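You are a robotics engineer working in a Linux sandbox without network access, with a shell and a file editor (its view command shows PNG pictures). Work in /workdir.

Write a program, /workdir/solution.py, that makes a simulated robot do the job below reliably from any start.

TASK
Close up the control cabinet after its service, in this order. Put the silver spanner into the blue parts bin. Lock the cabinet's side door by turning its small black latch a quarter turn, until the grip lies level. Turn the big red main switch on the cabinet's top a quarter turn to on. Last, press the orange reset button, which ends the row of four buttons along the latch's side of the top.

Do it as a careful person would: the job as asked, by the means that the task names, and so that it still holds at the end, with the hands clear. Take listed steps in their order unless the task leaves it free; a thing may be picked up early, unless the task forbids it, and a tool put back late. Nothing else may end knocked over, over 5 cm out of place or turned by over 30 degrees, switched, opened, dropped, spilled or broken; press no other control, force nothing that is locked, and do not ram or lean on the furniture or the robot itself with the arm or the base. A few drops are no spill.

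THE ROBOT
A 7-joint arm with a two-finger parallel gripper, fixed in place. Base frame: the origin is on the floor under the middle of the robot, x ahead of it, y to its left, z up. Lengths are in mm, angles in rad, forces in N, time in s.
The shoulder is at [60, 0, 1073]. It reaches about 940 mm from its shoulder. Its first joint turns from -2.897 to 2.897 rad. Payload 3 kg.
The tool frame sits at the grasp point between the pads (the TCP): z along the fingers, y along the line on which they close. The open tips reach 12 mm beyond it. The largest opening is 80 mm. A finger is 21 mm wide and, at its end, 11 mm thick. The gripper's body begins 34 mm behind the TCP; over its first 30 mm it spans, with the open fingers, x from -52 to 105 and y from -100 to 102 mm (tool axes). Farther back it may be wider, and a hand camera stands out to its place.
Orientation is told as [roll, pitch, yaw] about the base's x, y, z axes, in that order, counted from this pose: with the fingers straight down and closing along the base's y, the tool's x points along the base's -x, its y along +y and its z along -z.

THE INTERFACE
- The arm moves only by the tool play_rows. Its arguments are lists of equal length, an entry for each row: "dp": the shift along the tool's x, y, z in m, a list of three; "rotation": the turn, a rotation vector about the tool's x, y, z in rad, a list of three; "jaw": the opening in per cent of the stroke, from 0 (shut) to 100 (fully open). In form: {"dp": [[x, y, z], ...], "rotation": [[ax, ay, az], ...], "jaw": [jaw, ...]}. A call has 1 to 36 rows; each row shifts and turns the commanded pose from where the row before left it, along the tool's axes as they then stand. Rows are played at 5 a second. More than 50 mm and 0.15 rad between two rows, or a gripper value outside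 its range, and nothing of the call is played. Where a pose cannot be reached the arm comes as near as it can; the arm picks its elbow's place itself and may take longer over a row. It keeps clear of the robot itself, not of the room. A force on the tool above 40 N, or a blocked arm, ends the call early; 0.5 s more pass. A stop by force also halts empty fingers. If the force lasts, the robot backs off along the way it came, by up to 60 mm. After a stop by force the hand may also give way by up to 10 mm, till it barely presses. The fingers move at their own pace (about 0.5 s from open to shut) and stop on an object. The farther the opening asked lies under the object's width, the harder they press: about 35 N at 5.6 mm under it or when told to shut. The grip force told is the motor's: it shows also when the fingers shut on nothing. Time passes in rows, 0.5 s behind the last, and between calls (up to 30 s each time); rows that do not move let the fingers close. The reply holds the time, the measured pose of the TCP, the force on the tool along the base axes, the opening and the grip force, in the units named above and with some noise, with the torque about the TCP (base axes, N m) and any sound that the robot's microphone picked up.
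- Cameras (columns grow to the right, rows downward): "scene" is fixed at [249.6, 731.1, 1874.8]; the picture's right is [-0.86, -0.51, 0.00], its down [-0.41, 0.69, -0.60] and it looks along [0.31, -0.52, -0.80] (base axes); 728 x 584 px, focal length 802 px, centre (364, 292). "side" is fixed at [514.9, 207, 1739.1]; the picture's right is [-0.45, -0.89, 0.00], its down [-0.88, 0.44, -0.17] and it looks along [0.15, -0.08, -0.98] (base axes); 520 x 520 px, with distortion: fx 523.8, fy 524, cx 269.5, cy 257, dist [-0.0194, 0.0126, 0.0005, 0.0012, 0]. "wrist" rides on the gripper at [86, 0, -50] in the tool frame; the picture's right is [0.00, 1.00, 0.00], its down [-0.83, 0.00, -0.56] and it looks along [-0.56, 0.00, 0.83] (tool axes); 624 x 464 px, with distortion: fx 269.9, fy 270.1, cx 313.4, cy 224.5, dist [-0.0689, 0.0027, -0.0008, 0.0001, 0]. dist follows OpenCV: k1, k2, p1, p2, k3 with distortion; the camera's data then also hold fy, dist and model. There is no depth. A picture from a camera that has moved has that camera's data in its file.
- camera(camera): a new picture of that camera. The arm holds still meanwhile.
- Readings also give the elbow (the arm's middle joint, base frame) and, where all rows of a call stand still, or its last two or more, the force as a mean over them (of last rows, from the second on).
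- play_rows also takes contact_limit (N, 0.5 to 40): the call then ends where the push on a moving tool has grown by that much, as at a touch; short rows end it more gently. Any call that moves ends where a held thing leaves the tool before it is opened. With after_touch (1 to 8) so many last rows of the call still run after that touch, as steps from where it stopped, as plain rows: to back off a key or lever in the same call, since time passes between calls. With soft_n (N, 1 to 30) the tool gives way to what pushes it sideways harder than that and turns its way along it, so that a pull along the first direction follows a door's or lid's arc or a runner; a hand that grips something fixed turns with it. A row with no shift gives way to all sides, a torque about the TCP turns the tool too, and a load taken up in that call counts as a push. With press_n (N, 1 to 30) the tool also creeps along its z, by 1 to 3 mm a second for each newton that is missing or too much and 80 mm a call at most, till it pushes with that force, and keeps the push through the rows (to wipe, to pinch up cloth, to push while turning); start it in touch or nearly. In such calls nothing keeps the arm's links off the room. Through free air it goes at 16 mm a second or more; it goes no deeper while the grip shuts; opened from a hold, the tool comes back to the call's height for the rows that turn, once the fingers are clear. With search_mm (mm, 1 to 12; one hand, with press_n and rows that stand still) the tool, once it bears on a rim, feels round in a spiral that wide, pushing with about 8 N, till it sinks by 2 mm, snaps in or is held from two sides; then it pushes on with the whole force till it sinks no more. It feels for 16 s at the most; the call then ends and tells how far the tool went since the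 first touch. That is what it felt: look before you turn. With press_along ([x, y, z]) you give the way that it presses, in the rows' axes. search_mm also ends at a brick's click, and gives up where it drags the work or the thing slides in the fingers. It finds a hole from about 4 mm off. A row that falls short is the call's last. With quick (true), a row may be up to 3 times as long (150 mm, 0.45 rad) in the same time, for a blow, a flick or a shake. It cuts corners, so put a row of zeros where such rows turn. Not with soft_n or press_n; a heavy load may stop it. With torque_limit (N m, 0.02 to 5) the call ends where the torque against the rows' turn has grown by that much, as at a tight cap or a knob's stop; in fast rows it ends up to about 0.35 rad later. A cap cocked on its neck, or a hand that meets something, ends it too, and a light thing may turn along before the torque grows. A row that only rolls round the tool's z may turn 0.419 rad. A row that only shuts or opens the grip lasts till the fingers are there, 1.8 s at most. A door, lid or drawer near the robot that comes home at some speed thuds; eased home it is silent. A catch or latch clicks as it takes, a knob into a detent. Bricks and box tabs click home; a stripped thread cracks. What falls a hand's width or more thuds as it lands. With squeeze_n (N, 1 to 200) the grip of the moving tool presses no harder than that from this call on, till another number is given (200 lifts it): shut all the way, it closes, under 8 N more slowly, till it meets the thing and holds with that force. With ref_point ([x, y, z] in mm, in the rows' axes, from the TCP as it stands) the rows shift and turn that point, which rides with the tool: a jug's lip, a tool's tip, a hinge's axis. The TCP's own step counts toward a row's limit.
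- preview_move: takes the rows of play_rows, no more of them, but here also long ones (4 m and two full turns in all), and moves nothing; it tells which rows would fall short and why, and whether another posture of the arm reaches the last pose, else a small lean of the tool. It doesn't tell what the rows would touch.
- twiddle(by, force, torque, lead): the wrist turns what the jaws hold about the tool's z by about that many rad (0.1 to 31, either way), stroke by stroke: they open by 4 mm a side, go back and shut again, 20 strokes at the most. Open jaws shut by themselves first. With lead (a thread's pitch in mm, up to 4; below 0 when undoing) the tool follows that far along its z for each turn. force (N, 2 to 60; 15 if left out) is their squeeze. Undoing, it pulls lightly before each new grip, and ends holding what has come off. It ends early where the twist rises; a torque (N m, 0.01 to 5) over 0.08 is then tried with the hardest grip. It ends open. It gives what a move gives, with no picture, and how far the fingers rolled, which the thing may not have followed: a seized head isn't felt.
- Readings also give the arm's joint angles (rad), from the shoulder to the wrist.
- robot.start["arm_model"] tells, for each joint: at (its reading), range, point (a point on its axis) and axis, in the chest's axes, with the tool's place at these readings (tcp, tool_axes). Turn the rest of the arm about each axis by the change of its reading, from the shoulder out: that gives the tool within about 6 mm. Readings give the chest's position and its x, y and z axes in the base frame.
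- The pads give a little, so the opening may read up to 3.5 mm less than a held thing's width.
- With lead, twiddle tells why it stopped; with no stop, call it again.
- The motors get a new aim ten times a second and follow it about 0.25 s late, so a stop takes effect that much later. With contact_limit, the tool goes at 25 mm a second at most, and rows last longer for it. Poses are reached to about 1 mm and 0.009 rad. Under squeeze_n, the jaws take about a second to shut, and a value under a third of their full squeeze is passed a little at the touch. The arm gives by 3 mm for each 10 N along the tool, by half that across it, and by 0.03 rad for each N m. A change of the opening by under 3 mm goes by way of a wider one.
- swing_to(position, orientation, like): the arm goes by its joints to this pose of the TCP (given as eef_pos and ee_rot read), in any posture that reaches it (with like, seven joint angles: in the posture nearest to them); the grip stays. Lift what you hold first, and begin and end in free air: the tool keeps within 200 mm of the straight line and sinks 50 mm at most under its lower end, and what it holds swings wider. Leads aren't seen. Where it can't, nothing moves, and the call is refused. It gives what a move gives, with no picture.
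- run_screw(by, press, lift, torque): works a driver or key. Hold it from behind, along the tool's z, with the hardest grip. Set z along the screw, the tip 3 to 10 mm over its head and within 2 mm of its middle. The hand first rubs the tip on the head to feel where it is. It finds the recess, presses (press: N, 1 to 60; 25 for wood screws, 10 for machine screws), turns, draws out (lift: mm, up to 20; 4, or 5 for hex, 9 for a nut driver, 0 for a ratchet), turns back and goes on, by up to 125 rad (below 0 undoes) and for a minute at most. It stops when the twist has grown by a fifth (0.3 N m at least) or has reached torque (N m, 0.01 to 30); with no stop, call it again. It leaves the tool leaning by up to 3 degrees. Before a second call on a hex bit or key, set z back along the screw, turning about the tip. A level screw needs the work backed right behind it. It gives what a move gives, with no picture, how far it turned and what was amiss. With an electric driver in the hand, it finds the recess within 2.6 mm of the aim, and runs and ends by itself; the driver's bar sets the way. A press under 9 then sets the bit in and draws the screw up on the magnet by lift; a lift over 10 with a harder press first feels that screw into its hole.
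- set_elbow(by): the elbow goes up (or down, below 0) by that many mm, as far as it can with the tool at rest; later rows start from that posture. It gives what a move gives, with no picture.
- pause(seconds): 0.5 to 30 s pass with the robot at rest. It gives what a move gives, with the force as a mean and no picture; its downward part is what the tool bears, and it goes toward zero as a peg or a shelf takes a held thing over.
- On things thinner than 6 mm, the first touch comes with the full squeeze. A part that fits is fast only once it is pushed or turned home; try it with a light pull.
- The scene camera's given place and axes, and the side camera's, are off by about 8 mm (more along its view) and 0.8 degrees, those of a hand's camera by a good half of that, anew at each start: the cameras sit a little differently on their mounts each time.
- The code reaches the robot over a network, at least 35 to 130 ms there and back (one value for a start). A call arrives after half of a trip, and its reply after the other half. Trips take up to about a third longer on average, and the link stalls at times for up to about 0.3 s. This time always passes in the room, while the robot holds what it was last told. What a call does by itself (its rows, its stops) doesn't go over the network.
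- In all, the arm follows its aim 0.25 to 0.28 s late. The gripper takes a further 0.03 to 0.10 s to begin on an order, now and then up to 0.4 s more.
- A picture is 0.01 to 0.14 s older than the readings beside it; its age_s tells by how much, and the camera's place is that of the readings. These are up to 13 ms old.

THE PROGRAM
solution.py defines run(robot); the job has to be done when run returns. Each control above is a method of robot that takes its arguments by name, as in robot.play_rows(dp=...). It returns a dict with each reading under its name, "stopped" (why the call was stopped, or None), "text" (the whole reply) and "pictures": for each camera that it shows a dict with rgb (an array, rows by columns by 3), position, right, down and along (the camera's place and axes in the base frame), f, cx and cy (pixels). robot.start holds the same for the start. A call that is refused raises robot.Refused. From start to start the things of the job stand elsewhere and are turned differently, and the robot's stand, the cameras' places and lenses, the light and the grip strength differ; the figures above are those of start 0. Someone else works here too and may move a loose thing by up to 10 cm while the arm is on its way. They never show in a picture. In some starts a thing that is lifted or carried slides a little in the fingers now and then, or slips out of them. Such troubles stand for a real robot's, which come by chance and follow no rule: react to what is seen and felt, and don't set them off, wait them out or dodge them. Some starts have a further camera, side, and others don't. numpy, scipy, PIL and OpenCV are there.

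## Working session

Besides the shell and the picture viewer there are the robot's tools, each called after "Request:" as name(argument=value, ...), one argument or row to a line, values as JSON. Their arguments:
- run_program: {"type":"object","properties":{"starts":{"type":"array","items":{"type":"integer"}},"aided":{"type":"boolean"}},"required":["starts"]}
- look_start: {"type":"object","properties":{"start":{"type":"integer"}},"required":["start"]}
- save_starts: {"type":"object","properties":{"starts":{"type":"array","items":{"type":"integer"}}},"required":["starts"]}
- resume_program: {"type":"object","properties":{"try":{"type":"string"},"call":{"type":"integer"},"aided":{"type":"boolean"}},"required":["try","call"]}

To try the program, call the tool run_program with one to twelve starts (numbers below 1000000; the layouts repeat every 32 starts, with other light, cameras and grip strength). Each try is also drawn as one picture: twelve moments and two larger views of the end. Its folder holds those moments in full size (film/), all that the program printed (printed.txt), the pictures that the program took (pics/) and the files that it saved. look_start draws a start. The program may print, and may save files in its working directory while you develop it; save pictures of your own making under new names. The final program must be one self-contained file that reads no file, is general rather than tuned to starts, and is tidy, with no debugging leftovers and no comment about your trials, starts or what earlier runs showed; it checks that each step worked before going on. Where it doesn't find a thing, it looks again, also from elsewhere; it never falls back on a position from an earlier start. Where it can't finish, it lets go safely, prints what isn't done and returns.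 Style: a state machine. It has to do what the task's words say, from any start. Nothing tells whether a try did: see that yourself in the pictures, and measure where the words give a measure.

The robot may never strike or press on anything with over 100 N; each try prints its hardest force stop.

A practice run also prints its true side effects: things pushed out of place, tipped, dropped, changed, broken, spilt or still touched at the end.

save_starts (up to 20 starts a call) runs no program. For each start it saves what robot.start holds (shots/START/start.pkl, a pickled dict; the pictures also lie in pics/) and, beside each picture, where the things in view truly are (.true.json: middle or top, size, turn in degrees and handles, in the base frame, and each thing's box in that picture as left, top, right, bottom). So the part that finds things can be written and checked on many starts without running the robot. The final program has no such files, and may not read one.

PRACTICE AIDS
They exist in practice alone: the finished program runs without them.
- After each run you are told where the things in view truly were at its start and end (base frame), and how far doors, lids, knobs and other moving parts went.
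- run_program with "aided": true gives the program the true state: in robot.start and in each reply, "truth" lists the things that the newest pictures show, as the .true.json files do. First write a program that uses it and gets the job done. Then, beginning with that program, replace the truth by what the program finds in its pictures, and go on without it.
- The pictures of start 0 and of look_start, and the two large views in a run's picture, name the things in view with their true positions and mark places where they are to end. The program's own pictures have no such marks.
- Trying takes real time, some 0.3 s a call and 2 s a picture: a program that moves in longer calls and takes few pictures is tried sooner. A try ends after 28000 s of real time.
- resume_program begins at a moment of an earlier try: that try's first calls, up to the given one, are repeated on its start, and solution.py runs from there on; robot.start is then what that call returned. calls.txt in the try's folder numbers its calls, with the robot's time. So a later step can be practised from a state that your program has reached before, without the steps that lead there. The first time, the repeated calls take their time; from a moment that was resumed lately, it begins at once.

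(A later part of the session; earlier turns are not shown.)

View /workdir/dev/m_scene.jpg

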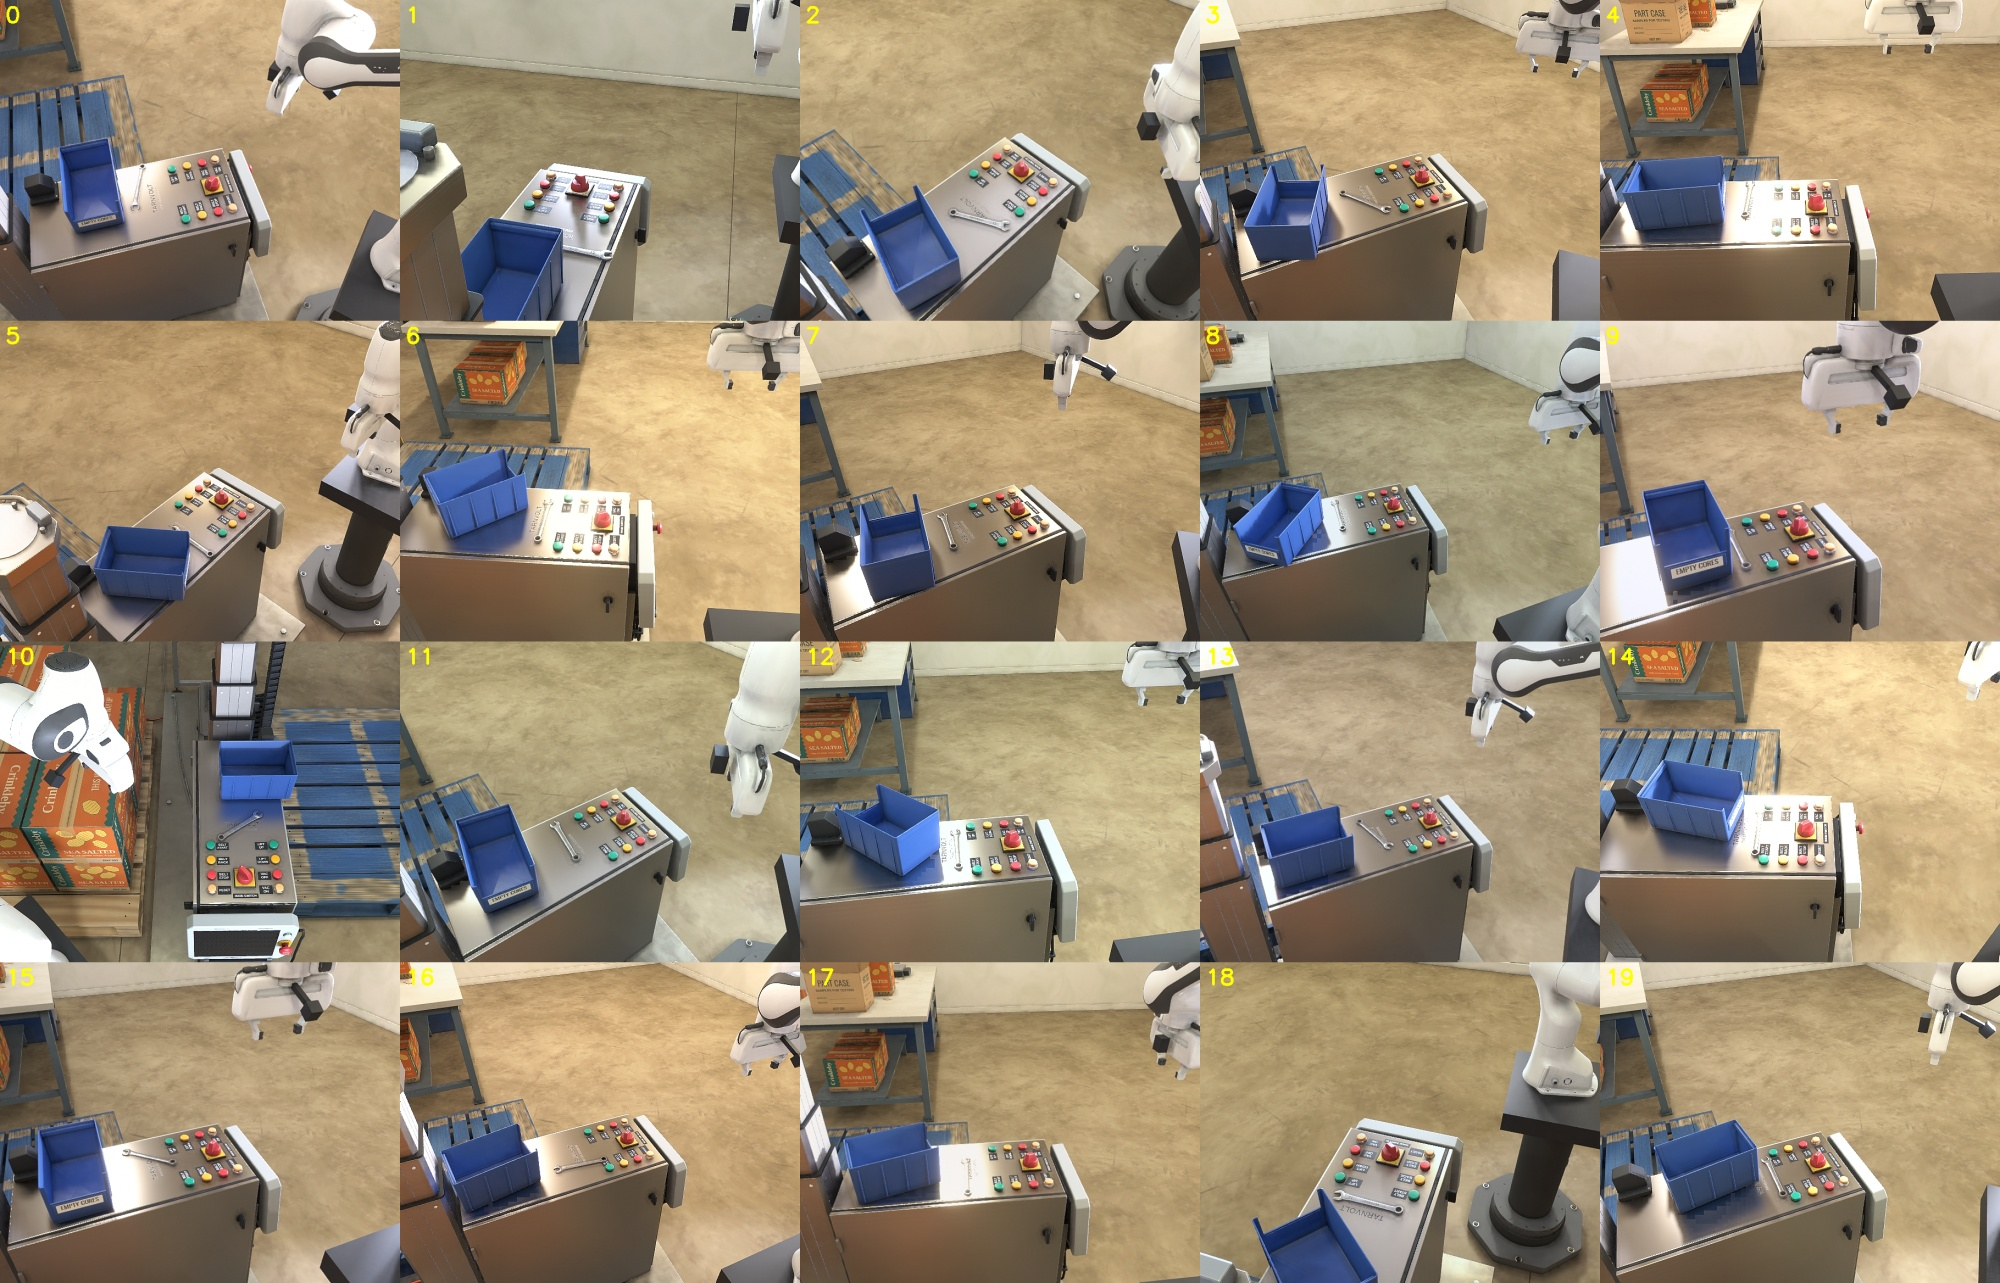

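View /workdir/dev/m_side.jpg

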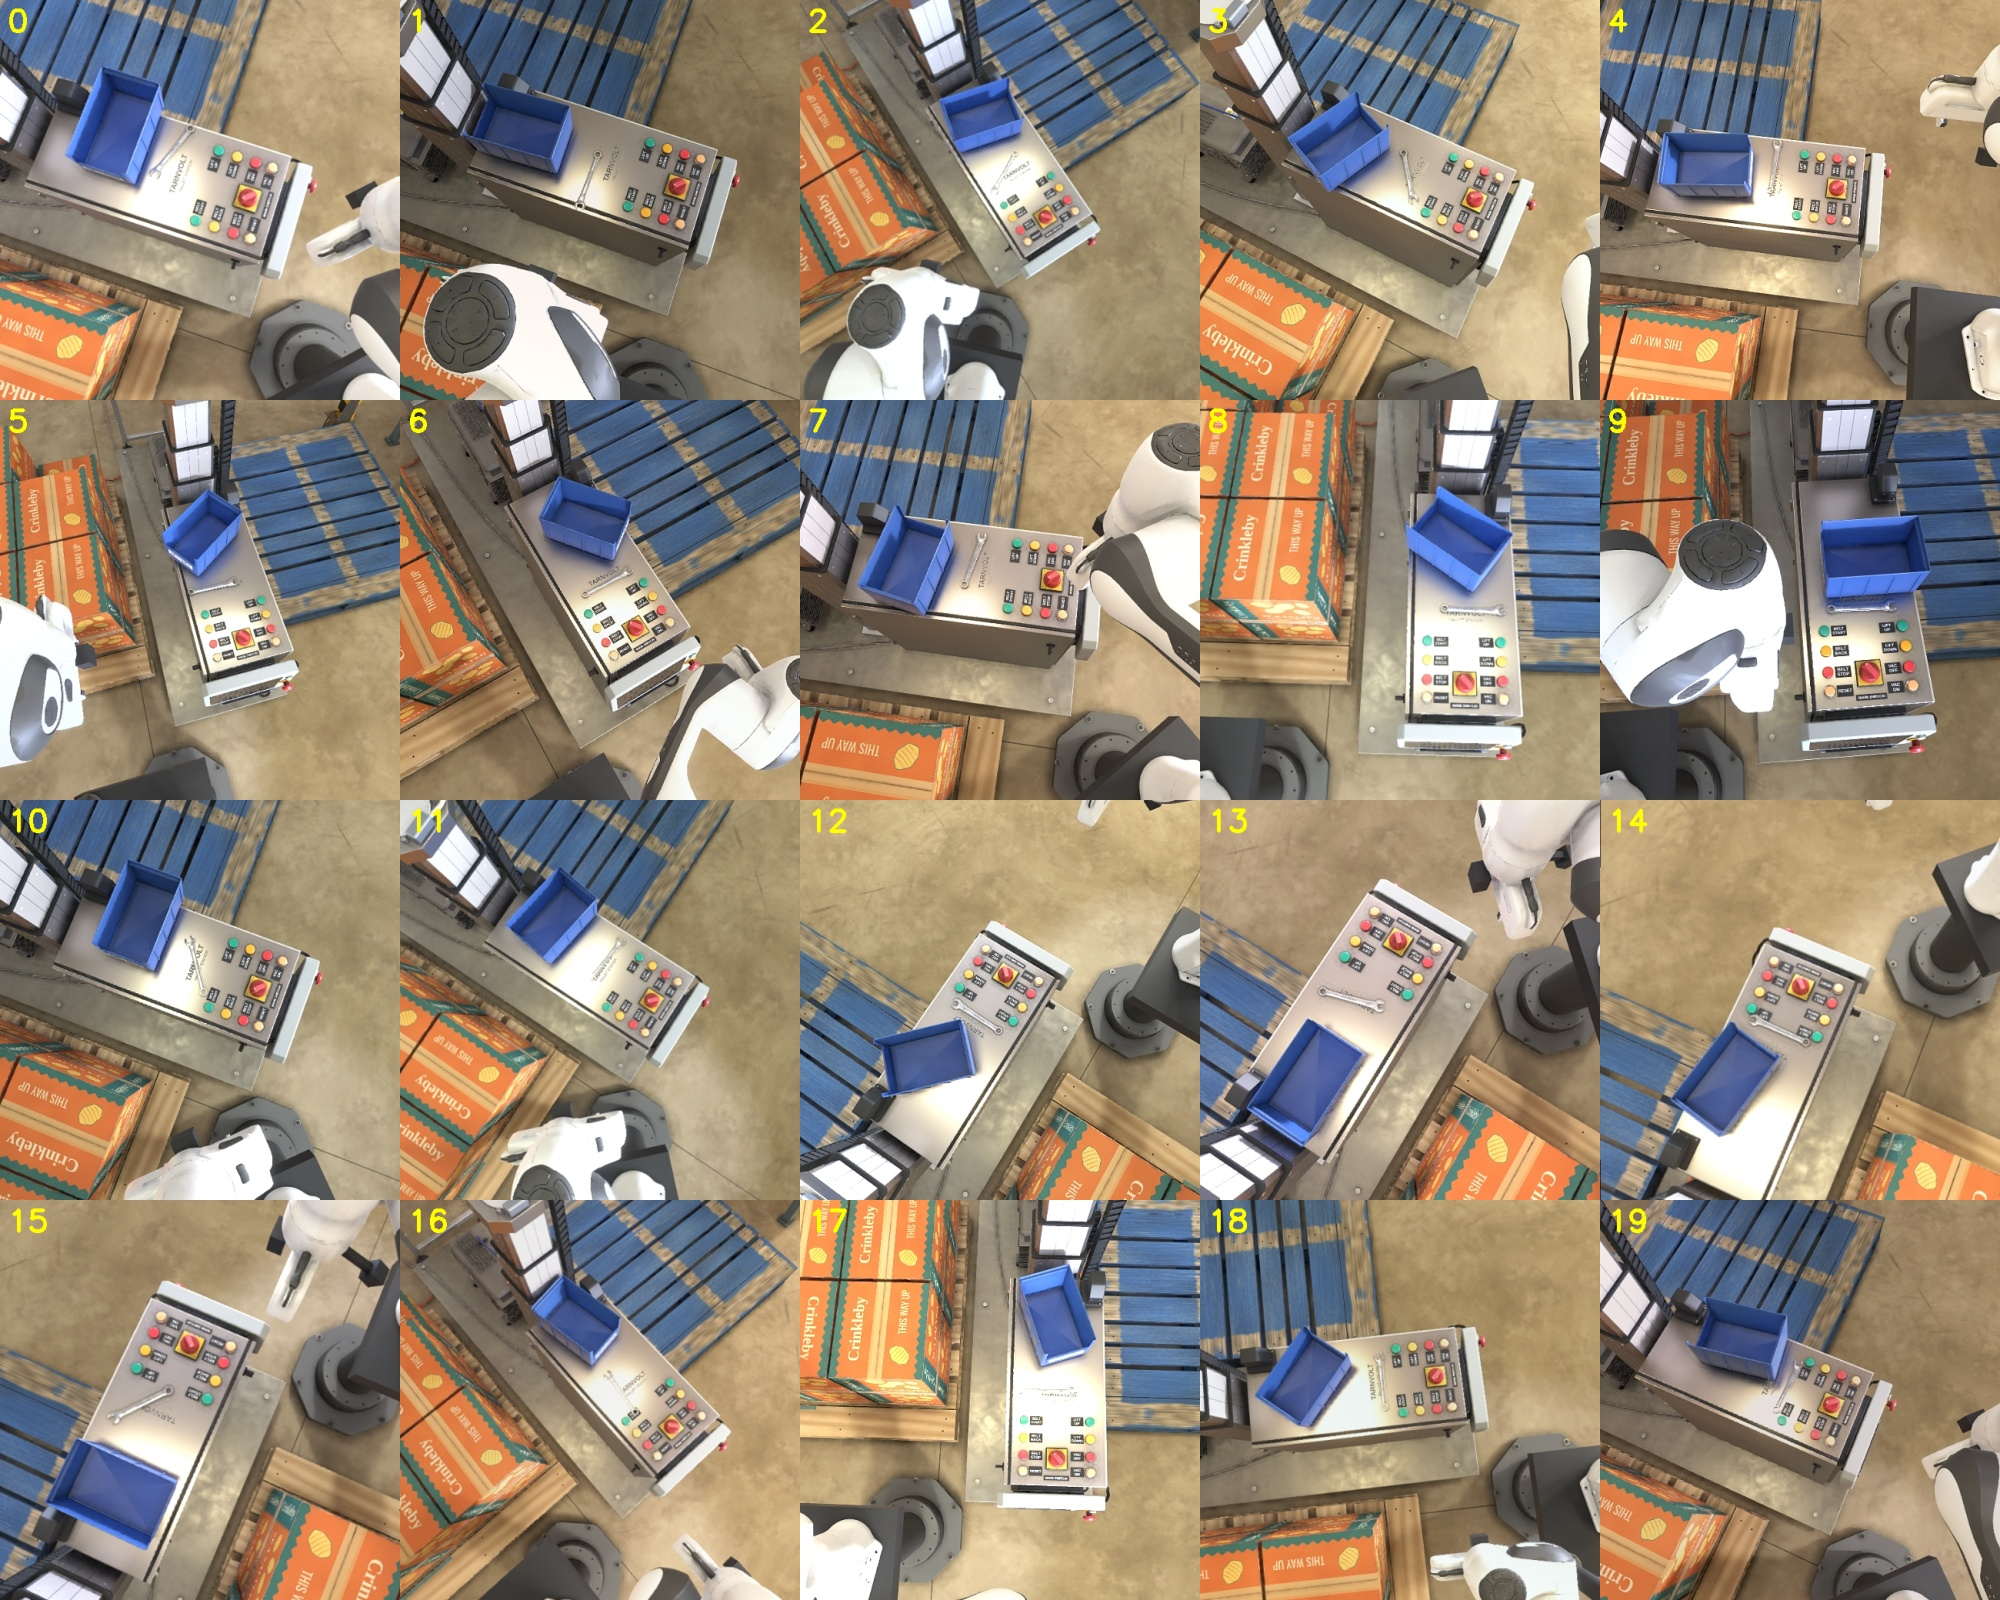

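View /workdir/dev/m_wrist.jpg

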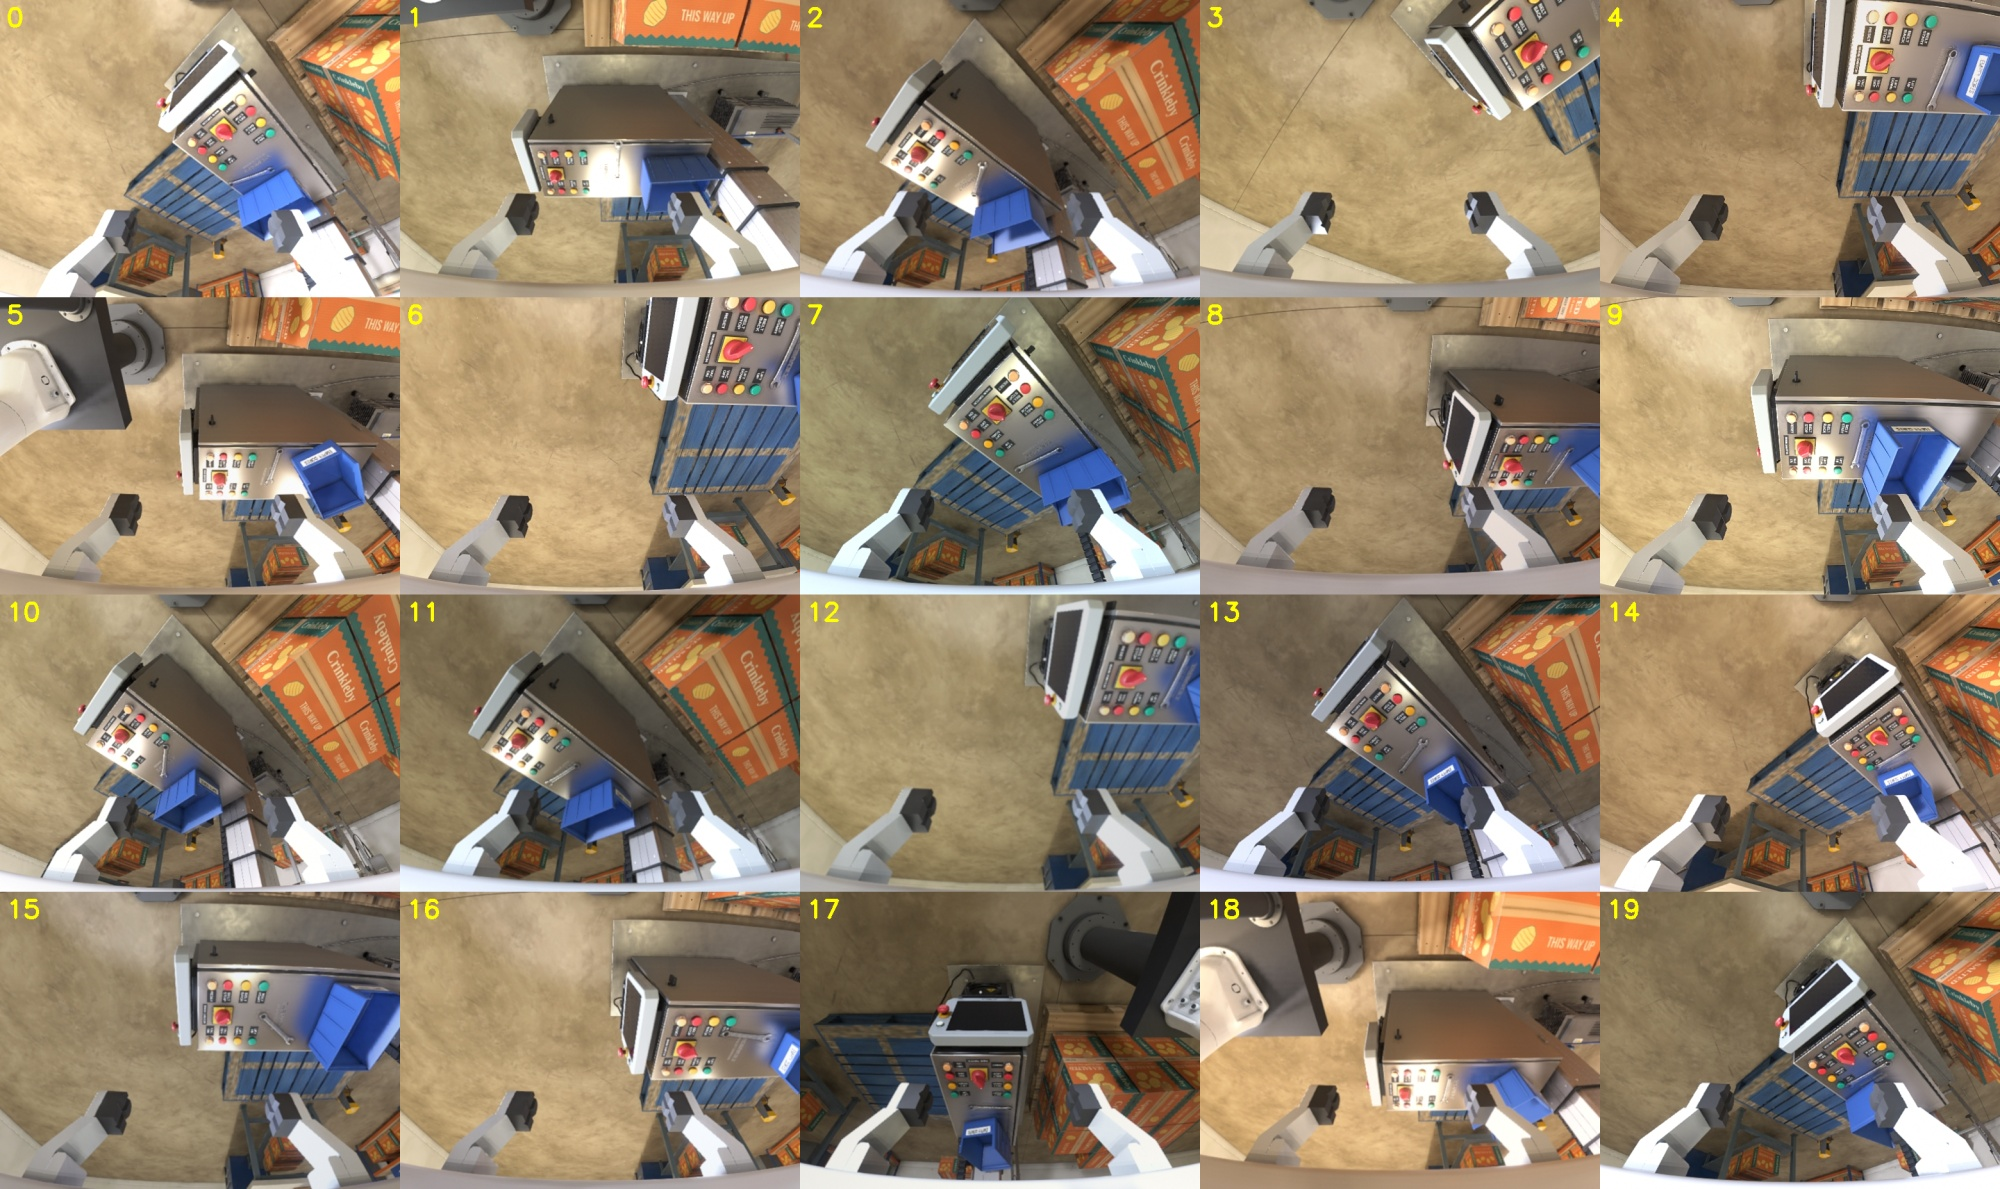

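Request:
save_starts(
  starts=[20,21,22,23,24,25,26,27,28,29,30,31,32,33,41,42,49,50,73,105],
)

```text
shots/20: start.pkl, pics/000_scene.true.json, pics/000_wrist.true.json, pics/000_side.true.json
shots/21: start.pkl, pics/000_scene.true.json, pics/000_wrist.true.json, pics/000_side.true.json
shots/22: start.pkl, pics/000_scene.true.json, pics/000_wrist.true.json, pics/000_side.true.json
shots/23: start.pkl, pics/000_scene.true.json, pics/000_wrist.true.json, pics/000_side.true.json
shots/24: start.pkl, pics/000_scene.true.json, pics/000_wrist.true.json, pics/000_side.true.json
shots/25: start.pkl, pics/000_scene.true.json, pics/000_wrist.true.json, pics/000_side.true.json
shots/26: start.pkl, pics/000_scene.true.json, pics/000_wrist.true.json, pics/000_side.true.json
shots/27: start.pkl, pics/000_scene.true.json, pics/000_wrist.true.json, pics/000_side.true.json
shots/28: start.pkl, pics/000_scene.true.json, pics/000_wrist.true.json, pics/000_side.true.json
shots/29: start.pkl, pics/000_scene.true.json, pics/000_wrist.true.json, pics/000_side.true.json
shots/30: start.pkl, pics/000_scene.true.json, pics/000_wrist.true.json, pics/000_side.true.json
shots/31: start.pkl, pics/000_scene.true.json, pics/000_wrist.true.json, pics/000_side.true.json
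shots/32: start.pkl, pics/000_scene.true.json, pics/000_wrist.true.json, pics/000_side.true.json
shots/33: start.pkl, pics/000_scene.true.json, pics/000_wrist.true.json, pics/000_side.true.json
shots/41: start.pkl, pics/000_scene.true.json, pics/000_wrist.true.json, pics/000_side.true.json
shots/42: start.pkl, pics/000_scene.true.json, pics/000_wrist.true.json, pics/000_side.true.json
shots/49: start.pkl, pics/000_scene.true.json, pics/000_wrist.true.json, pics/000_side.true.json
shots/50: start.pkl, pics/000_scene.true.json, pics/000_wrist.true.json, pics/000_side.true.json
shots/73: start.pkl, pics/000_scene.true.json, pics/000_wrist.true.json, pics/000_side.true.json
shots/105: start.pkl, pics/000_scene.true.json, pics/000_wrist.true.json, pics/000_side.true.json
```

```bash
cd /workdir; cat > dev/truth.py <<'E'
import pickle,json,numpy as np,os,glob
def load(s):
    st=pickle.load(open(f'/workdir/shots/{s}/start.pkl','rb'))
    T={}
    for c in st['pictures']:
        for t in json.load(open(f'/workdir/shots/{s}/pics/000_{c}.true.json'))['things']:
            T[t['name']]=t
    return st,T
def frame(T):
    o=np.array(T['main switch']['pivot'][:2])
    if 'cabinet latch' in T:
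        u=np.array(T['cabinet latch']['axis'][:2]);u/=np.linalg.norm(u)
        a=np.arctan2(u[1],u[0])
    else:
        d=np.array(T['reset button']['centre'][:2])-o
        a=np.arctan2(d[1],d[0])-np.arctan2(-36,-95); a=np.round(a/(np.pi/4))*np.pi/4
    R=np.array([[np.cos(a),-np.sin(a)],[np.sin(a),np.cos(a)]])
    return o,a,R
def starts(): return sorted(int(os.path.basename(p)) for p in glob.glob('/workdir/shots/*'))
if __name__=='__main__':
  for s in starts():
    st,T=load(s);o,a,R=frame(T)
    L=lambda p:(np.array(p[:2])-o)@R
    sp=T.get('spanner');b=T['parts bin']
    by=np.radians(b['yaw'])-a
    B=np.array([[np.cos(by),-np.sin(by)],[np.sin(by),np.cos(by)]])
    if sp:
        q=np.abs((L(sp['centre'])-L(b['centre']))@B)-[75,117.5]
        d=np.linalg.norm(np.maximum(q,0))
    print(s,'yaw',round(np.degrees(a)),'robot',L([0,0]).round(),'sp',L(sp['centre']).round() if sp else None,sp and round((sp['yaw']-np.degrees(a)+180)%360-180),'bin',L(b['centre']).round(),round((np.degrees(by)+180)%360-180),'gap',round(d),'binreach',round(np.hypot(b['centre'][0]-60,b['centre'][1])),'z',T['main switch']['pivot'][2],st['chest position'][2],'side' in st['pictures'], T['main switch']['now'],T.get('cabinet latch',{}).get('now'))
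E
python3 dev/truth.py
```

```text
0 yaw -45 robot [-417. -464.] sp [ 56. 221.] 162 bin [ 57. 356.] -90 gap 60 binreach 889 z 739.0 1072.9 True 0.0 0.0
1 yaw 0 robot [-667. -214.] sp [-61. 230.] -179 bin [ -6. 436.] -177 gap 85 binreach 885 z 739.0 1073.1 True 0.0 0.0
2 yaw -45 robot [-517. -364.] sp [-33. 203.] -150 bin [ -1. 391.] 77 gap 116 binreach 856 z 739.0 1073.1 True 0.0 0.0
3 yaw 45 robot [-667. -214.] sp [-17. 199.] -142 bin [-32. 402.] 66 gap 104 binreach 886 z 739.0 1073.1 True 0.0 0.0
4 yaw 0 robot [-417. -464.] sp [ 48. 196.] 0 bin [  5. 371.] 6 gap 61 binreach 910 z 739.0 1073.0 True 0.0 0.0
5 yaw 0 robot [-367. -514.] sp [-44. 196.] 0 bin [-33. 371.] -54 gap 60 binreach 926 z 739.0 1072.9 True 0.0 0.0
6 yaw 0 robot [-417. -464.] sp [  3. 165.] 0 bin [ 40. 351.] 38 gap 69 binreach 907 z 739.0 1073.0 True 0.0 0.0
7 yaw -45 robot [-517. -364.] sp [ 30. 221.] -9 bin [-21. 374.] 79 gap 66 binreach 831 z 739.0 1073.0 True 0.0 -0.0
8 yaw 0 robot [-667. -314.] sp [ 26. 196.] 0 bin [-23. 371.] -126 gap 45 binreach 900 z 739.0 1073.0 True 0.0 0.0
9 yaw 0 robot [-617. -264.] sp [  3. 162.] 0 bin [ 30. 268.] -89 gap 31 binreach 792 z 739.0 1073.0 True 0.0 0.0
10 yaw -45 robot [-567. -314.] sp [ -1. 180.] 36 bin [ 57. 356.] -90 gap 101 binreach 856 z 739.0 1072.8 True 0.0 0.0
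11 yaw -45 robot [-567. -314.] sp [ 35. 192.] -5 bin [ 43. 388.] -98 gap 120 binreach 870 z 739.0 1073.0 True 0.0 0.0
12 yaw 0 robot [-517. -364.] sp [  3. 153.] 0 bin [ 43. 327.] 136 gap 39 binreach 853 z 739.0 1072.9 True 0.0 0.0
13 yaw -45 robot [-567. -314.] sp [ 21. 192.] -163 bin [-15. 405.] -1 gap 95 binreach 847 z 739.0 1073.2 True 0.0 0.0
14 yaw -45 robot [-416. -514.] sp [  4. 132.] 0 bin [ 61. 304.] -12 gap 62 binreach 889 z 739.0 1072.8 True 0.0 0.0
15 yaw 0 robot [-567. -314.] sp [ 48. 185.] 51 bin [  3. 386.] -90 gap 126 binreach 866 z 739.0 1072.9 True 0.0 0.0
16 yaw 0 robot [-667. -214.] sp [-45. 186.] 83 bin [ -7. 443.] 10 gap 129 binreach 890 z 739.0 1073.0 True 0.0 0.0
17 yaw -90 robot [-567. -314.] sp [-31. 196.] 0 bin [-17. 401.] 19 gap 72 binreach 855 z 739.0 1073.0 True 0.0 0.0
18 yaw 0 robot [-417. -464.] sp [  3. 159.] 0 bin [ 26. 368.] 50 gap 100 binreach 916 z 739.0 1073.0 True 0.0 0.0
19 yaw -45 robot [-467. -414.] sp [  3. 136.] 0 bin [ 57. 302.] -171 gap 38 binreach 828 z 739.0 1073.1 True 0.0 0.0
20 yaw -45 robot [-567. -314.] sp [  2. 139.] 0 bin [ 33. 337.] -180 gap 80 binreach 826 z 739.0 1073.0 True 0.0 0.0
21 yaw 0 robot [-667. -214.] sp [-10. 173.] 33 bin [-52. 438.] 12 gap 150 binreach 856 z 739.0 1073.0 True 0.0 0.0
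22 yaw 0 robot [-667. -314.] sp [  3. 148.] 0 bin [-45. 388.] -26 gap 106 binreach 899 z 739.0 1073.1 True 0.0 0.0
23 yaw -45 robot [-467. -414.] sp [-34. 177.] 136 bin [-16. 406.] -178 gap 111 binreach 879 z 739.0 1073.0 True 0.0 0.0
24 yaw 0 robot [-417. -464.] sp [-66. 217.] 17 bin [ 13. 380.] -109 gap 105 binreach 922 z 739.0 1073.0 True 0.0 0.0
25 yaw -45 robot [-367. -465.] sp [ 34. 195.] 0 bin [ 33. 356.] -90 gap 86 binreach 856 z 739.0 1073.1 True 0.0 0.0
26 yaw -45 robot [-417. -464.] sp [ 70. 211.] 149 bin [ 16. 369.] -95 gap 77 binreach 882 z 739.0 1073.1 True 0.0 0.0
27 yaw 45 robot [-717. -264.] sp [  3. 181.] 12 bin [-52. 381.] -179 gap 84 binreach 928 z 739.0 1073.1 True 0.0 0.0
28 yaw -45 robot [-767. -214.] sp [  3. 146.] 0 bin [-15. 336.] 172 gap 68 binreach 873 z 739.0 1073.0 True 0.0 0.0
29 yaw 0 robot [-667. -314.] sp [-21. 239.] -9 bin [-28. 416.] 15 gap 55 binreach 932 z 739.0 1073.0 True 0.0 0.0
30 yaw 0 robot [-617. -264.] sp [ 36. 196.] 0 bin [ 25. 347.] -113 gap 60 binreach 844 z 739.0 1073.0 True 0.0 0.0
31 yaw 0 robot [-767. -214.] sp [ 30. 177.] -176 bin [-21. 371.] -129 gap 62 binreach 902 z 739.0 1072.9 True 0.0 0.0
32 yaw -45 robot [-417. -464.] sp [ 57. 221.] 161 bin [ 57. 356.] -90 gap 60 binreach 889 z 739.0 1073.1 True 0.0 0.0
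33 yaw 0 robot [-667. -214.] sp [-61. 230.] -179 bin [ -6. 436.] -177 gap 85 binreach 885 z 739.0 1073.1 True 0.0 0.0
41 yaw 0 robot [-617. -264.] sp [  3. 162.] 0 bin [ 30. 268.] -89 gap 31 binreach 792 z 739.0 1072.9 True 0.0 0.0
42 yaw -45 robot [-567. -314.] sp [  0. 180.] 36 bin [ 57. 356.] -90 gap 102 binreach 856 z 739.0 1073.0 True 0.0 0.0
49 yaw -90 robot [-567. -314.] sp [-31. 196.] 0 bin [-17. 401.] 18 gap 73 binreach 855 z 739.0 1073.1 True 0.0 0.0
50 yaw 0 robot [-417. -464.] sp [  3. 159.] 0 bin [ 26. 368.] 50 gap 100 binreach 916 z 739.0 1073.0 True 0.0 0.0
73 yaw 0 robot [-617. -264.] sp [  3. 162.] 0 bin [ 30. 268.] -89 gap 31 binreach 792 z 739.0 1072.9 True 0.0 0.0
105 yaw 0 robot [-617. -264.] sp [  3. 162.] 0 bin [ 30. 268.] -89 gap 31 binreach 792 z 739.0 1073.0 True 0.0 0.0
```

```bash
cd /workdir; cat > dev/lib0.py <<'E'
import numpy as np, cv2, pickle
from scipy.spatial.transform import Rotation as Rot
DOWN=np.diag([-1.,1.,-1.])
def rot(v): return Rot.from_rotvec(v).as_matrix()
def rz(a): return rot([0,0,a])
def pose_of(r): return np.array(r['eef_pos'],float), Rot.from_euler('xyz',r['ee_rot']).as_matrix()@DOWN
def rpy(R): return Rot.from_matrix(R@DOWN).as_euler('xyz').tolist()
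class Arm:
    def __init__(s,robot):
        s.r=robot; s.last=robot.start; s.jaw=100 if robot.start['opening']>70 else 0; s.log=[]
    def pose(s): return pose_of(s.last)
    def rows(s,p,R,step=40,turn=0.12,start=None):
        p0,R0=start or s.pose()
        w=Rot.from_matrix(R0.T@R).as_rotvec()
        n=int(max(1,np.ceil(np.linalg.norm(p-p0)/step),np.ceil(np.linalg.norm(w)/turn)))
        dp=[((R0@rot(w*k/n)).T@(p-p0)/n/1000).tolist() for k in range(n)]
        return dp,[(w/n).tolist()]*n
    def move(s,p,R=None,jaw=None,step=40,turn=0.12,show=True,**kw):
        if R is None: R=s.pose()[1]
        if jaw is not None: s.jaw=jaw
        p=np.array(p,float)
        dp,ro=s.rows(p,R,step,turn)
        for i in range(0,len(dp),36):
            s.last=s.r.play_rows(dp=dp[i:i+36],rotation=ro[i:i+36],jaw=[s.jaw]*len(dp[i:i+36]),**kw)
            if s.last['stopped']: break
        q,Q=s.pose()
        if show: print('move',p.round(1),'err',(q-p).round(1),round(Rot.from_matrix(Q.T@R).magnitude(),4),'stop',s.last['stopped'],'F',s.last['ft_force'],'T',s.last['ft_torque'],'open',s.last['opening'],'q',s.last['joint angles'],'t',s.last['time_s'])
        return s.last
    def grip(s,jaw,**kw):
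        s.jaw=jaw
        s.last=s.r.play_rows(dp=[[0,0,0]]*2,rotation=[[0,0,0]]*2,jaw=[jaw]*2,**kw)
        print('grip',jaw,s.last['opening'],s.last['grip_force'],s.last['ft_force'],s.last['stopped'])
        return s.last
    def shot(s,cam='wrist',tag=''):
        r=s.r.camera(camera=cam); s.last=r
        s.log.append((tag,cam,r)); return r
    def save(s,name='log.pkl'): pickle.dump(s.log,open(name,'wb'))
def truth(r): return {t['name']:t for t in r.get('truth',[])}
def cab(T):
    o=np.array(T['main switch']['pivot'],float); o[2]=730
    u=T['cabinet latch']['axis']; a=np.round(np.arctan2(u[1],u[0])/(np.pi/4))*np.pi/4
    return o,rz(a)
E
cat > dev/e1.py <<'E'
def run(robot):
    A=Arm(robot); print(robot.start['truth'])
    T=truth(robot.start); o,C=cab(T)
    W=lambda p:o+C@np.array(p,float)
    D=lambda yaw,pitch=0:C@rz(np.radians(yaw))@rot([0,np.radians(pitch),0])@DOWN
    r=A.move(W([-60,0,260]),D(0)); print(r['text'], r['pictures'].keys())
    A.shot(tag='a'); A.shot('scene','a'); A.shot('side','a')
    A.move(W([-40,0,160]),D(45)); A.shot(tag='b')
    A.move(W([0,0,160]),D(90)); A.shot(tag='c'); A.shot('scene','c'); A.shot('side','c')
    A.move(W([-40,100,220]),D(90)); A.shot(tag='d')
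    A.move(W([-80,220,220]),D(0)); A.shot(tag='e'); A.shot('scene','e')
    A.move(W([-200,260,160]),D(0,-20)); A.shot(tag='f')
    A.move(W([-250,-26,160]),D(0,-20))
    A.move(W([-260,-26,0]),D(0,-45)); A.shot(tag='g'); A.shot('scene','g')
    A.move(W([-250,-26,-130]),D(0,-89)); A.shot(tag='h'); A.shot('scene','h'); A.shot('side','h')
    print(A.last['text'])
    A.move(W([-215,-26,-130]),D(0,-89)); A.shot(tag='i')
    A.save()
E
cat dev/lib0.py dev/e1.py > solution.py
```

```text
(no output)
```

Request:
run_program(
  starts=[9],
  aided=true,
)

```text
start 9: the program crashed; ended at 2 s after 4 calls; force stops 0; side effects: none; picture: runs/003_start9/film.png
truly, at the start (base frame, mm): spanner middle [620.0, 426.0, 734.0], turned 0.0 degrees; parts bin middle [647.0, 532.0, 792.0], turned -89.0 degrees; cabinet latch middle [466.0, 238.0, 602.0], turned to 0.0 degrees (shut 0.0, open 90.0); main switch middle [616.0, 265.0, 753.0], turned to 0.0 degrees (shut 0.0, open 90.0); reset button middle [522.0, 228.0, 743.0], slid to -0.0 (shut 0.0, open 4.0); belt stop button middle [522.0, 272.0, 738.0], slid to -0.0 (shut 0.0, open 4.0); belt back button middle [522.0, 322.0, 738.0], slid to -0.0 (shut 0.0, open 4.0); belt start button middle [522.0, 372.0, 738.0], slid to -0.0 (shut 0.0, open 4.0)
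truly, at the end (base frame, mm): spanner middle [620.0, 426.0, 734.0], turned 0.0 degrees; parts bin middle [647.0, 532.0, 792.0], turned -89.0 degrees; cabinet latch middle [466.0, 238.0, 602.0], turned to 0.0 degrees (shut 0.0, open 90.0); main switch middle [616.0, 265.0, 753.0], turned to 0.0 degrees (shut 0.0, open 90.0); reset button middle [522.0, 228.0, 743.0], slid to -0.0 (shut 0.0, open 4.0); belt stop button middle [522.0, 272.0, 738.0], slid to -0.0 (shut 0.0, open 4.0); belt back button middle [522.0, 322.0, 738.0], slid to -0.0 (shut 0.0, open 4.0); belt start button middle [522.0, 372.0, 738.0], slid to -0.0 (shut 0.0, open 4.0); vacuum on button middle [712.0, 228.0, 743.0], slid to -0.0 (shut 0.0, open 4.0); vacuum off button middle [712.0, 272.0, 738.0], slid to -0.0 (shut 0.0, open 4.0); lift down button middle [712.0, 322.0, 738.0], slid to -0.0 (shut 0.0, open 4.0); lift up button middle [712.0, 372.0, 738.0], slid to -0.0 (shut 0.0, open 4.0); pendant power button middle [733.0, 116.0, 667.0], slid to -0.0 (shut 0.0, open 3.0); control pendant middle [611.0, 138.0, 602.0], turned 0.0 degrees; emergency stop middle [733.0, 94.0, 613.0], slid to 0.0 (shut 0.0, open 7.0)
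truly, parts that move: cabinet latch turns from 0 (shut) to 90 (open) degrees: 0 at the start, 0 to 0 on the way, 0 at the end; main switch turns from 0 (shut) to 90 (open) degrees: 0 at the start, 0 to 0 on the way, 0 at the end; reset button slides from 0 (shut) to 4 (open) mm: -0 at the start, -0 to -0 on the way, -0 at the end; belt stop button slides from 0 (shut) to 4 (open) mm: -0 at the start, -0 to -0 on the way, -0 at the end; belt back button slides from 0 (shut) to 4 (open) mm: -0 at the start, -0 to -0 on the way, -0 at the end; belt start button slides from 0 (shut) to 4 (open) mm: -0 at the start, -0 to -0 on the way, -0 at the end; vacuum on button slides from 0 (shut) to 4 (open) mm: -0 at the start, -0 to -0 on the way, -0 at the end; vacuum off button slides from 0 (shut) to 4 (open) mm: -0 at the start, -0 to -0 on the way, -0 at the end
ot': [467.0, 238.0, 600.0], 'now': 0.0, 'shut_open': [0.0, 90.0]}, {'name': 'main switch', 'centre': [616.0, 265.0, 753.0], 'handles': [[617.0, 264.0, 771.0]], 'moves': 'turns', 'axis': [0.0, 0.0, -1.0], 'pivot': [617.0, 264.0, 739.0], 'now': 0.0, 'shut_open': [0.0, 90.0]}, {'name': 'reset button', 'centre': [522.0, 228.0, 743.0], 'handles': [[522.0, 228.0, 747.0]], 'moves': 'slides', 'axis': [0.0, 0.0, -1.0], 'now': -0.0, 'shut_open': [0.0, 4.0]}, {'name': 'belt stop button', 'centre': [522.0, 272.0, 738.0], 'handles': [[522.0, 272.0, 742.0]], 'moves': 'slides', 'axis': [0.0, 0.0, -1.0], 'now': -0.0, 'shut_open': [0.0, 4.0]}, {'name': 'belt back button', 'centre': [522.0, 322.0, 738.0], 'handles': [[522.0, 322.0, 742.0]], 'moves': 'slides', 'axis': [0.0, 0.0, -1.0], 'now': -0.0, 'shut_open': [0.0, 4.0]}, {'name': 'belt start button', 'centre': [522.0, 372.0, 738.0], 'handles': [[522.0, 372.0, 742.0]], 'moves': 'slides',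 'axis': [0.0, 0.0, -1.0], 'now': -0.0, 'shut_open': [0.0, 4.0]}]
move [557. 264. 990.] err [1.8 0.5 1.8] 0.003 stop None F [0.1, -0.3, 1.0] T [-0.01, -0.02, -0.01] open 80.0 q [0.545, 0.141, -0.058, 2.105, 0.012, 0.899, 0.48] t 1.7
time_s: 1.7
eef_pos: [558.8, 264.5, 991.8]
ee_rot: [0.0, 0.003, 0.0]
ft_force: [0.1, -0.3, 1.0]
ft_torque: [-0.01, -0.02, -0.01]
opening: 80.0
grip_force: 0.0
joint angles: [0.545, 0.141, -0.058, 2.105, 0.012, 0.899, 0.48]
elbow: [170.9, 61.2, 1373.4]
joints allow a turn about the tool's z of: [1.571, -4.189]
chest position: [0.0, -0.0, 1073.0]
chest axes: [[1.0, 0.0, 0.0], [0.0, 1.0, 0.0], [0.0, 0.0, 1.0]] dict_keys([])
Traceback (most recent call last):
  File "solution.py", line 50, in run
    A.move(W([-40,0,160]),D(45)); A.shot(tag='b')
    ~~~~~~^^^^^^^^^^^^^^^^^^^^^^
  File "solution.py", line 22, in move
    dp,ro=s.rows(p,R,step,turn)
          ~~~~~~^^^^^^^^^^^^^^^
  File "solution.py", line 13, in rows
    p0,R0=start or s.pose()
                   ~~~~~~^^
  File "solution.py", line 11, in pose
    def pose(s): return pose_of(s.last)
                        ~~~~~~~^^^^^^^^
  File "solution.py", line 6, in pose_of
    def pose_of(r): return np.array(r['eef_pos'],float), Rot.from_euler('xyz',r['ee_rot']).as_matrix()@DOWN
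                                    ~^^^^^^^^^^^
KeyError: 'eef_pos'
```

```bash
cd /workdir; sed -i "s/r=s.r.camera(camera=cam); s.last=r/r=s.r.camera(camera=cam); r['pose']=s.last/" dev/lib0.py; sed -i "s/print(robot.start\['truth'\])/pass/" dev/e1.py; cat dev/lib0.py dev/e1.py > solution.py
```

```text
(no output)
```

Request:
run_program(
  starts=[9],
  aided=true,
)

```text
start 9: the program ran to its end; ended at 22 s after 27 calls; force stops 0; side effects: none; picture: runs/004_start9/film.png
truly, at the start (base frame, mm): spanner middle [620.0, 426.0, 734.0], turned 0.0 degrees; parts bin middle [647.0, 532.0, 792.0], turned -89.0 degrees; cabinet latch middle [466.0, 238.0, 602.0], turned to 0.0 degrees (shut 0.0, open 90.0); main switch middle [616.0, 265.0, 753.0], turned to 0.0 degrees (shut 0.0, open 90.0); reset button middle [522.0, 228.0, 743.0], slid to -0.0 (shut 0.0, open 4.0); belt stop button middle [522.0, 272.0, 738.0], slid to -0.0 (shut 0.0, open 4.0); belt back button middle [522.0, 322.0, 738.0], slid to -0.0 (shut 0.0, open 4.0); belt start button middle [522.0, 372.0, 738.0], slid to -0.0 (shut 0.0, open 4.0)
truly, at the end (base frame, mm): spanner middle [620.0, 426.0, 734.0], turned 0.0 degrees; parts bin middle [647.0, 532.0, 792.0], turned -89.0 degrees; cabinet latch middle [466.0, 238.0, 602.0], turned to 0.0 degrees (shut 0.0, open 90.0); main switch middle [616.0, 265.0, 753.0], turned to 0.0 degrees (shut 0.0, open 90.0); reset button middle [522.0, 228.0, 743.0], slid to -0.0 (shut 0.0, open 4.0); belt stop button middle [522.0, 272.0, 738.0], slid to -0.0 (shut 0.0, open 4.0); belt back button middle [522.0, 322.0, 738.0], slid to -0.0 (shut 0.0, open 4.0); belt start button middle [522.0, 372.0, 738.0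], slid to -0.0 (shut 0.0, open 4.0); control pendant middle [611.0, 138.0, 602.0], turned 0.0 degrees; vacuum on button middle [712.0, 228.0, 743.0], slid to -0.0 (shut 0.0, open 4.0); vacuum off button middle [712.0, 272.0, 738.0], slid to -0.0 (shut 0.0, open 4.0); lift down button middle [712.0, 322.0, 738.0], slid to -0.0 (shut 0.0, open 4.0); lift up button middle [712.0, 372.0, 738.0], slid to -0.0 (shut 0.0, open 4.0); pendant power button middle [733.0, 116.0, 667.0], slid to -0.0 (shut 0.0, open 3.0); emergency stop middle [733.0, 94.0, 613.0], slid to 0.0 (shut 0.0, open 7.0)
truly, parts that move: cabinet latch turns from 0 (shut) to 90 (open) degrees: 0 at the start, 0 to 0 on the way, 0 at the end; main switch turns from 0 (shut) to 90 (open) degrees: 0 at the start, 0 to 0 on the way, 0 at the end; reset button slides from 0 (shut) to 4 (open) mm: -0 at the start, -0 to -0 on the way, -0 at the end; belt stop button slides from 0 (shut) to 4 (open) mm: -0 at the start, -0 to -0 on the way, -0 at the end; belt back button slides from 0 (shut) to 4 (open) mm: -0 at the start, -0 to -0 on the way, -0 at the end; belt start button slides from 0 (shut) to 4 (open) mm: -0 at the start, -0 to -0 on the way, -0 at the end; vacuum on button slides from 0 (shut) to 4 (open) mm: -0 at the start, -0 to -0 on the way, -0 at the end; vacuum off button slides from 0 (shut) to 4 (open) mm: -0 at the start, -0 to -0 on the way, -0 at the end
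8]
ee_rot: [0.0, 0.003, 0.0]
ft_force: [0.2, -0.4, 1.3]
ft_torque: [0.0, -0.02, -0.01]
opening: 80.0
grip_force: 0.0
joint angles: [0.545, 0.14, -0.059, 2.108, 0.012, 0.897, 0.478]
elbow: [170.9, 61.2, 1374.4]
joints allow a turn about the tool's z of: [1.571, -4.189]
chest position: [-0.1, -0.0, 1073.0]
chest axes: [[1.0, 0.0, 0.0001], [0.0, 1.0, 0.0], [-0.0001, 0.0, 1.0]] dict_keys([])
move [577. 264. 890.] err [-1.4  0.8 -2.6] 0.002 stop None F [1.1, -0.2, 0.0] T [0.0, 0.05, -0.01] open 80.0 q [0.445, 0.353, 0.03, 2.108, -0.017, 0.682, -0.298] t 4.1
move [617. 264. 890.] err [-0.7  0.6  1. ] 0.0048 stop None F [1.2, 0.9, 0.5] T [0.03, -0.02, -0.02] open 80.0 q [0.298, 0.438, 0.154, 1.967, -0.099, 0.742, -1.063] t 6.2
move [577. 364. 950.] err [-0.3 -0.6  1.7] 0.0046 stop None F [-0.3, 0.2, -0.6] T [0.03, -0.01, 0.01] open 80.0 q [0.421, 0.386, 0.209, 1.873, -0.108, 0.892, -0.887] t 8.1
move [537. 484. 950.] err [1.7 0.4 0.6] 0.004 stop None F [-0.3, -0.3, 0.3] T [-0.02, 0.0, -0.01] open 80.0 q [0.798, 0.522, -0.007, 1.649, 0.007, 0.97, 0.787] t 11.6
move [417. 524. 890.] err [ 2.8  0.5 -0.3] 0.0057 stop None F [0.6, 0.5, -0.5] T [0.01, 0.03, 0.0] open 80.0 q [1.173, 0.447, -0.178, 2.018, -0.443, 0.534, 1.388] t 13.3
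move [367. 238. 890.] err [-7.4 -1.2  1. ] 0.0053 stop None F [-0.6, -0.1, 0.9] T [-0.03, 0.01, 0.01] open 80.0 q [0.984, -0.161, -0.408, 2.848, -1.056, 0.288, 1.567] t 15.8
move [357. 238. 730.] err [ 4.5 -0.1 32.3] 0.0843 stop None F [-0.6, 0.9, -0.8] T [0.02, 0.0, -0.02] open 80.0 q [-1.101, -1.019, 2.215, 2.854, -0.094, -0.569, 1.553] t 19.8
move [367. 238. 600.] err [ -5.8  -0.7 158.5] 0.8235 stop None F [0.2, -1.8, 0.4] T [0.02, 0.0, 0.0] open 80.0 q [-1.08, -1.061, 2.232, 2.848, -0.058, -0.576, 1.573] t 20.9
time_s: 20.9
eef_pos: [361.2, 237.3, 758.5]
ee_rot: [-0.007, -0.73, -0.007]
ft_force: [0.2, -1.8, 0.4]
ft_torque: [0.02, 0.0, 0.0]
opening: 80.0
grip_force: 0.0
joint angles: [-1.08, -1.061, 2.232, 2.848, -0.058, -0.576, 1.573]
elbow: [-23.6, 292.5, 1183.6]
out of reach, approached as far as the arm can: row 1 (row 1: joint 6 at its end (1 is at the shoulder); short by 17.0 mm and 0.087 rad)
joints allow a turn about the tool's z of: [0.873, -5.236]
chest position: [0.1, -0.1, 1073.0]
chest axes: [[1.0, 0.0, -0.0001], [0.0, 1.0, 0.0001], [0.0001, -0.0001, 1.0]]
move [402. 238. 600.] err [-39.7  -0.9 153. ] 0.7956 stop None F [0.2, 0.5, 0.0] T [0.0, 0.0, 0.0] open 80.0 q [-1.047, -1.121, 2.236, 2.836, -0.056, -0.571, 1.634] t 22.1
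```

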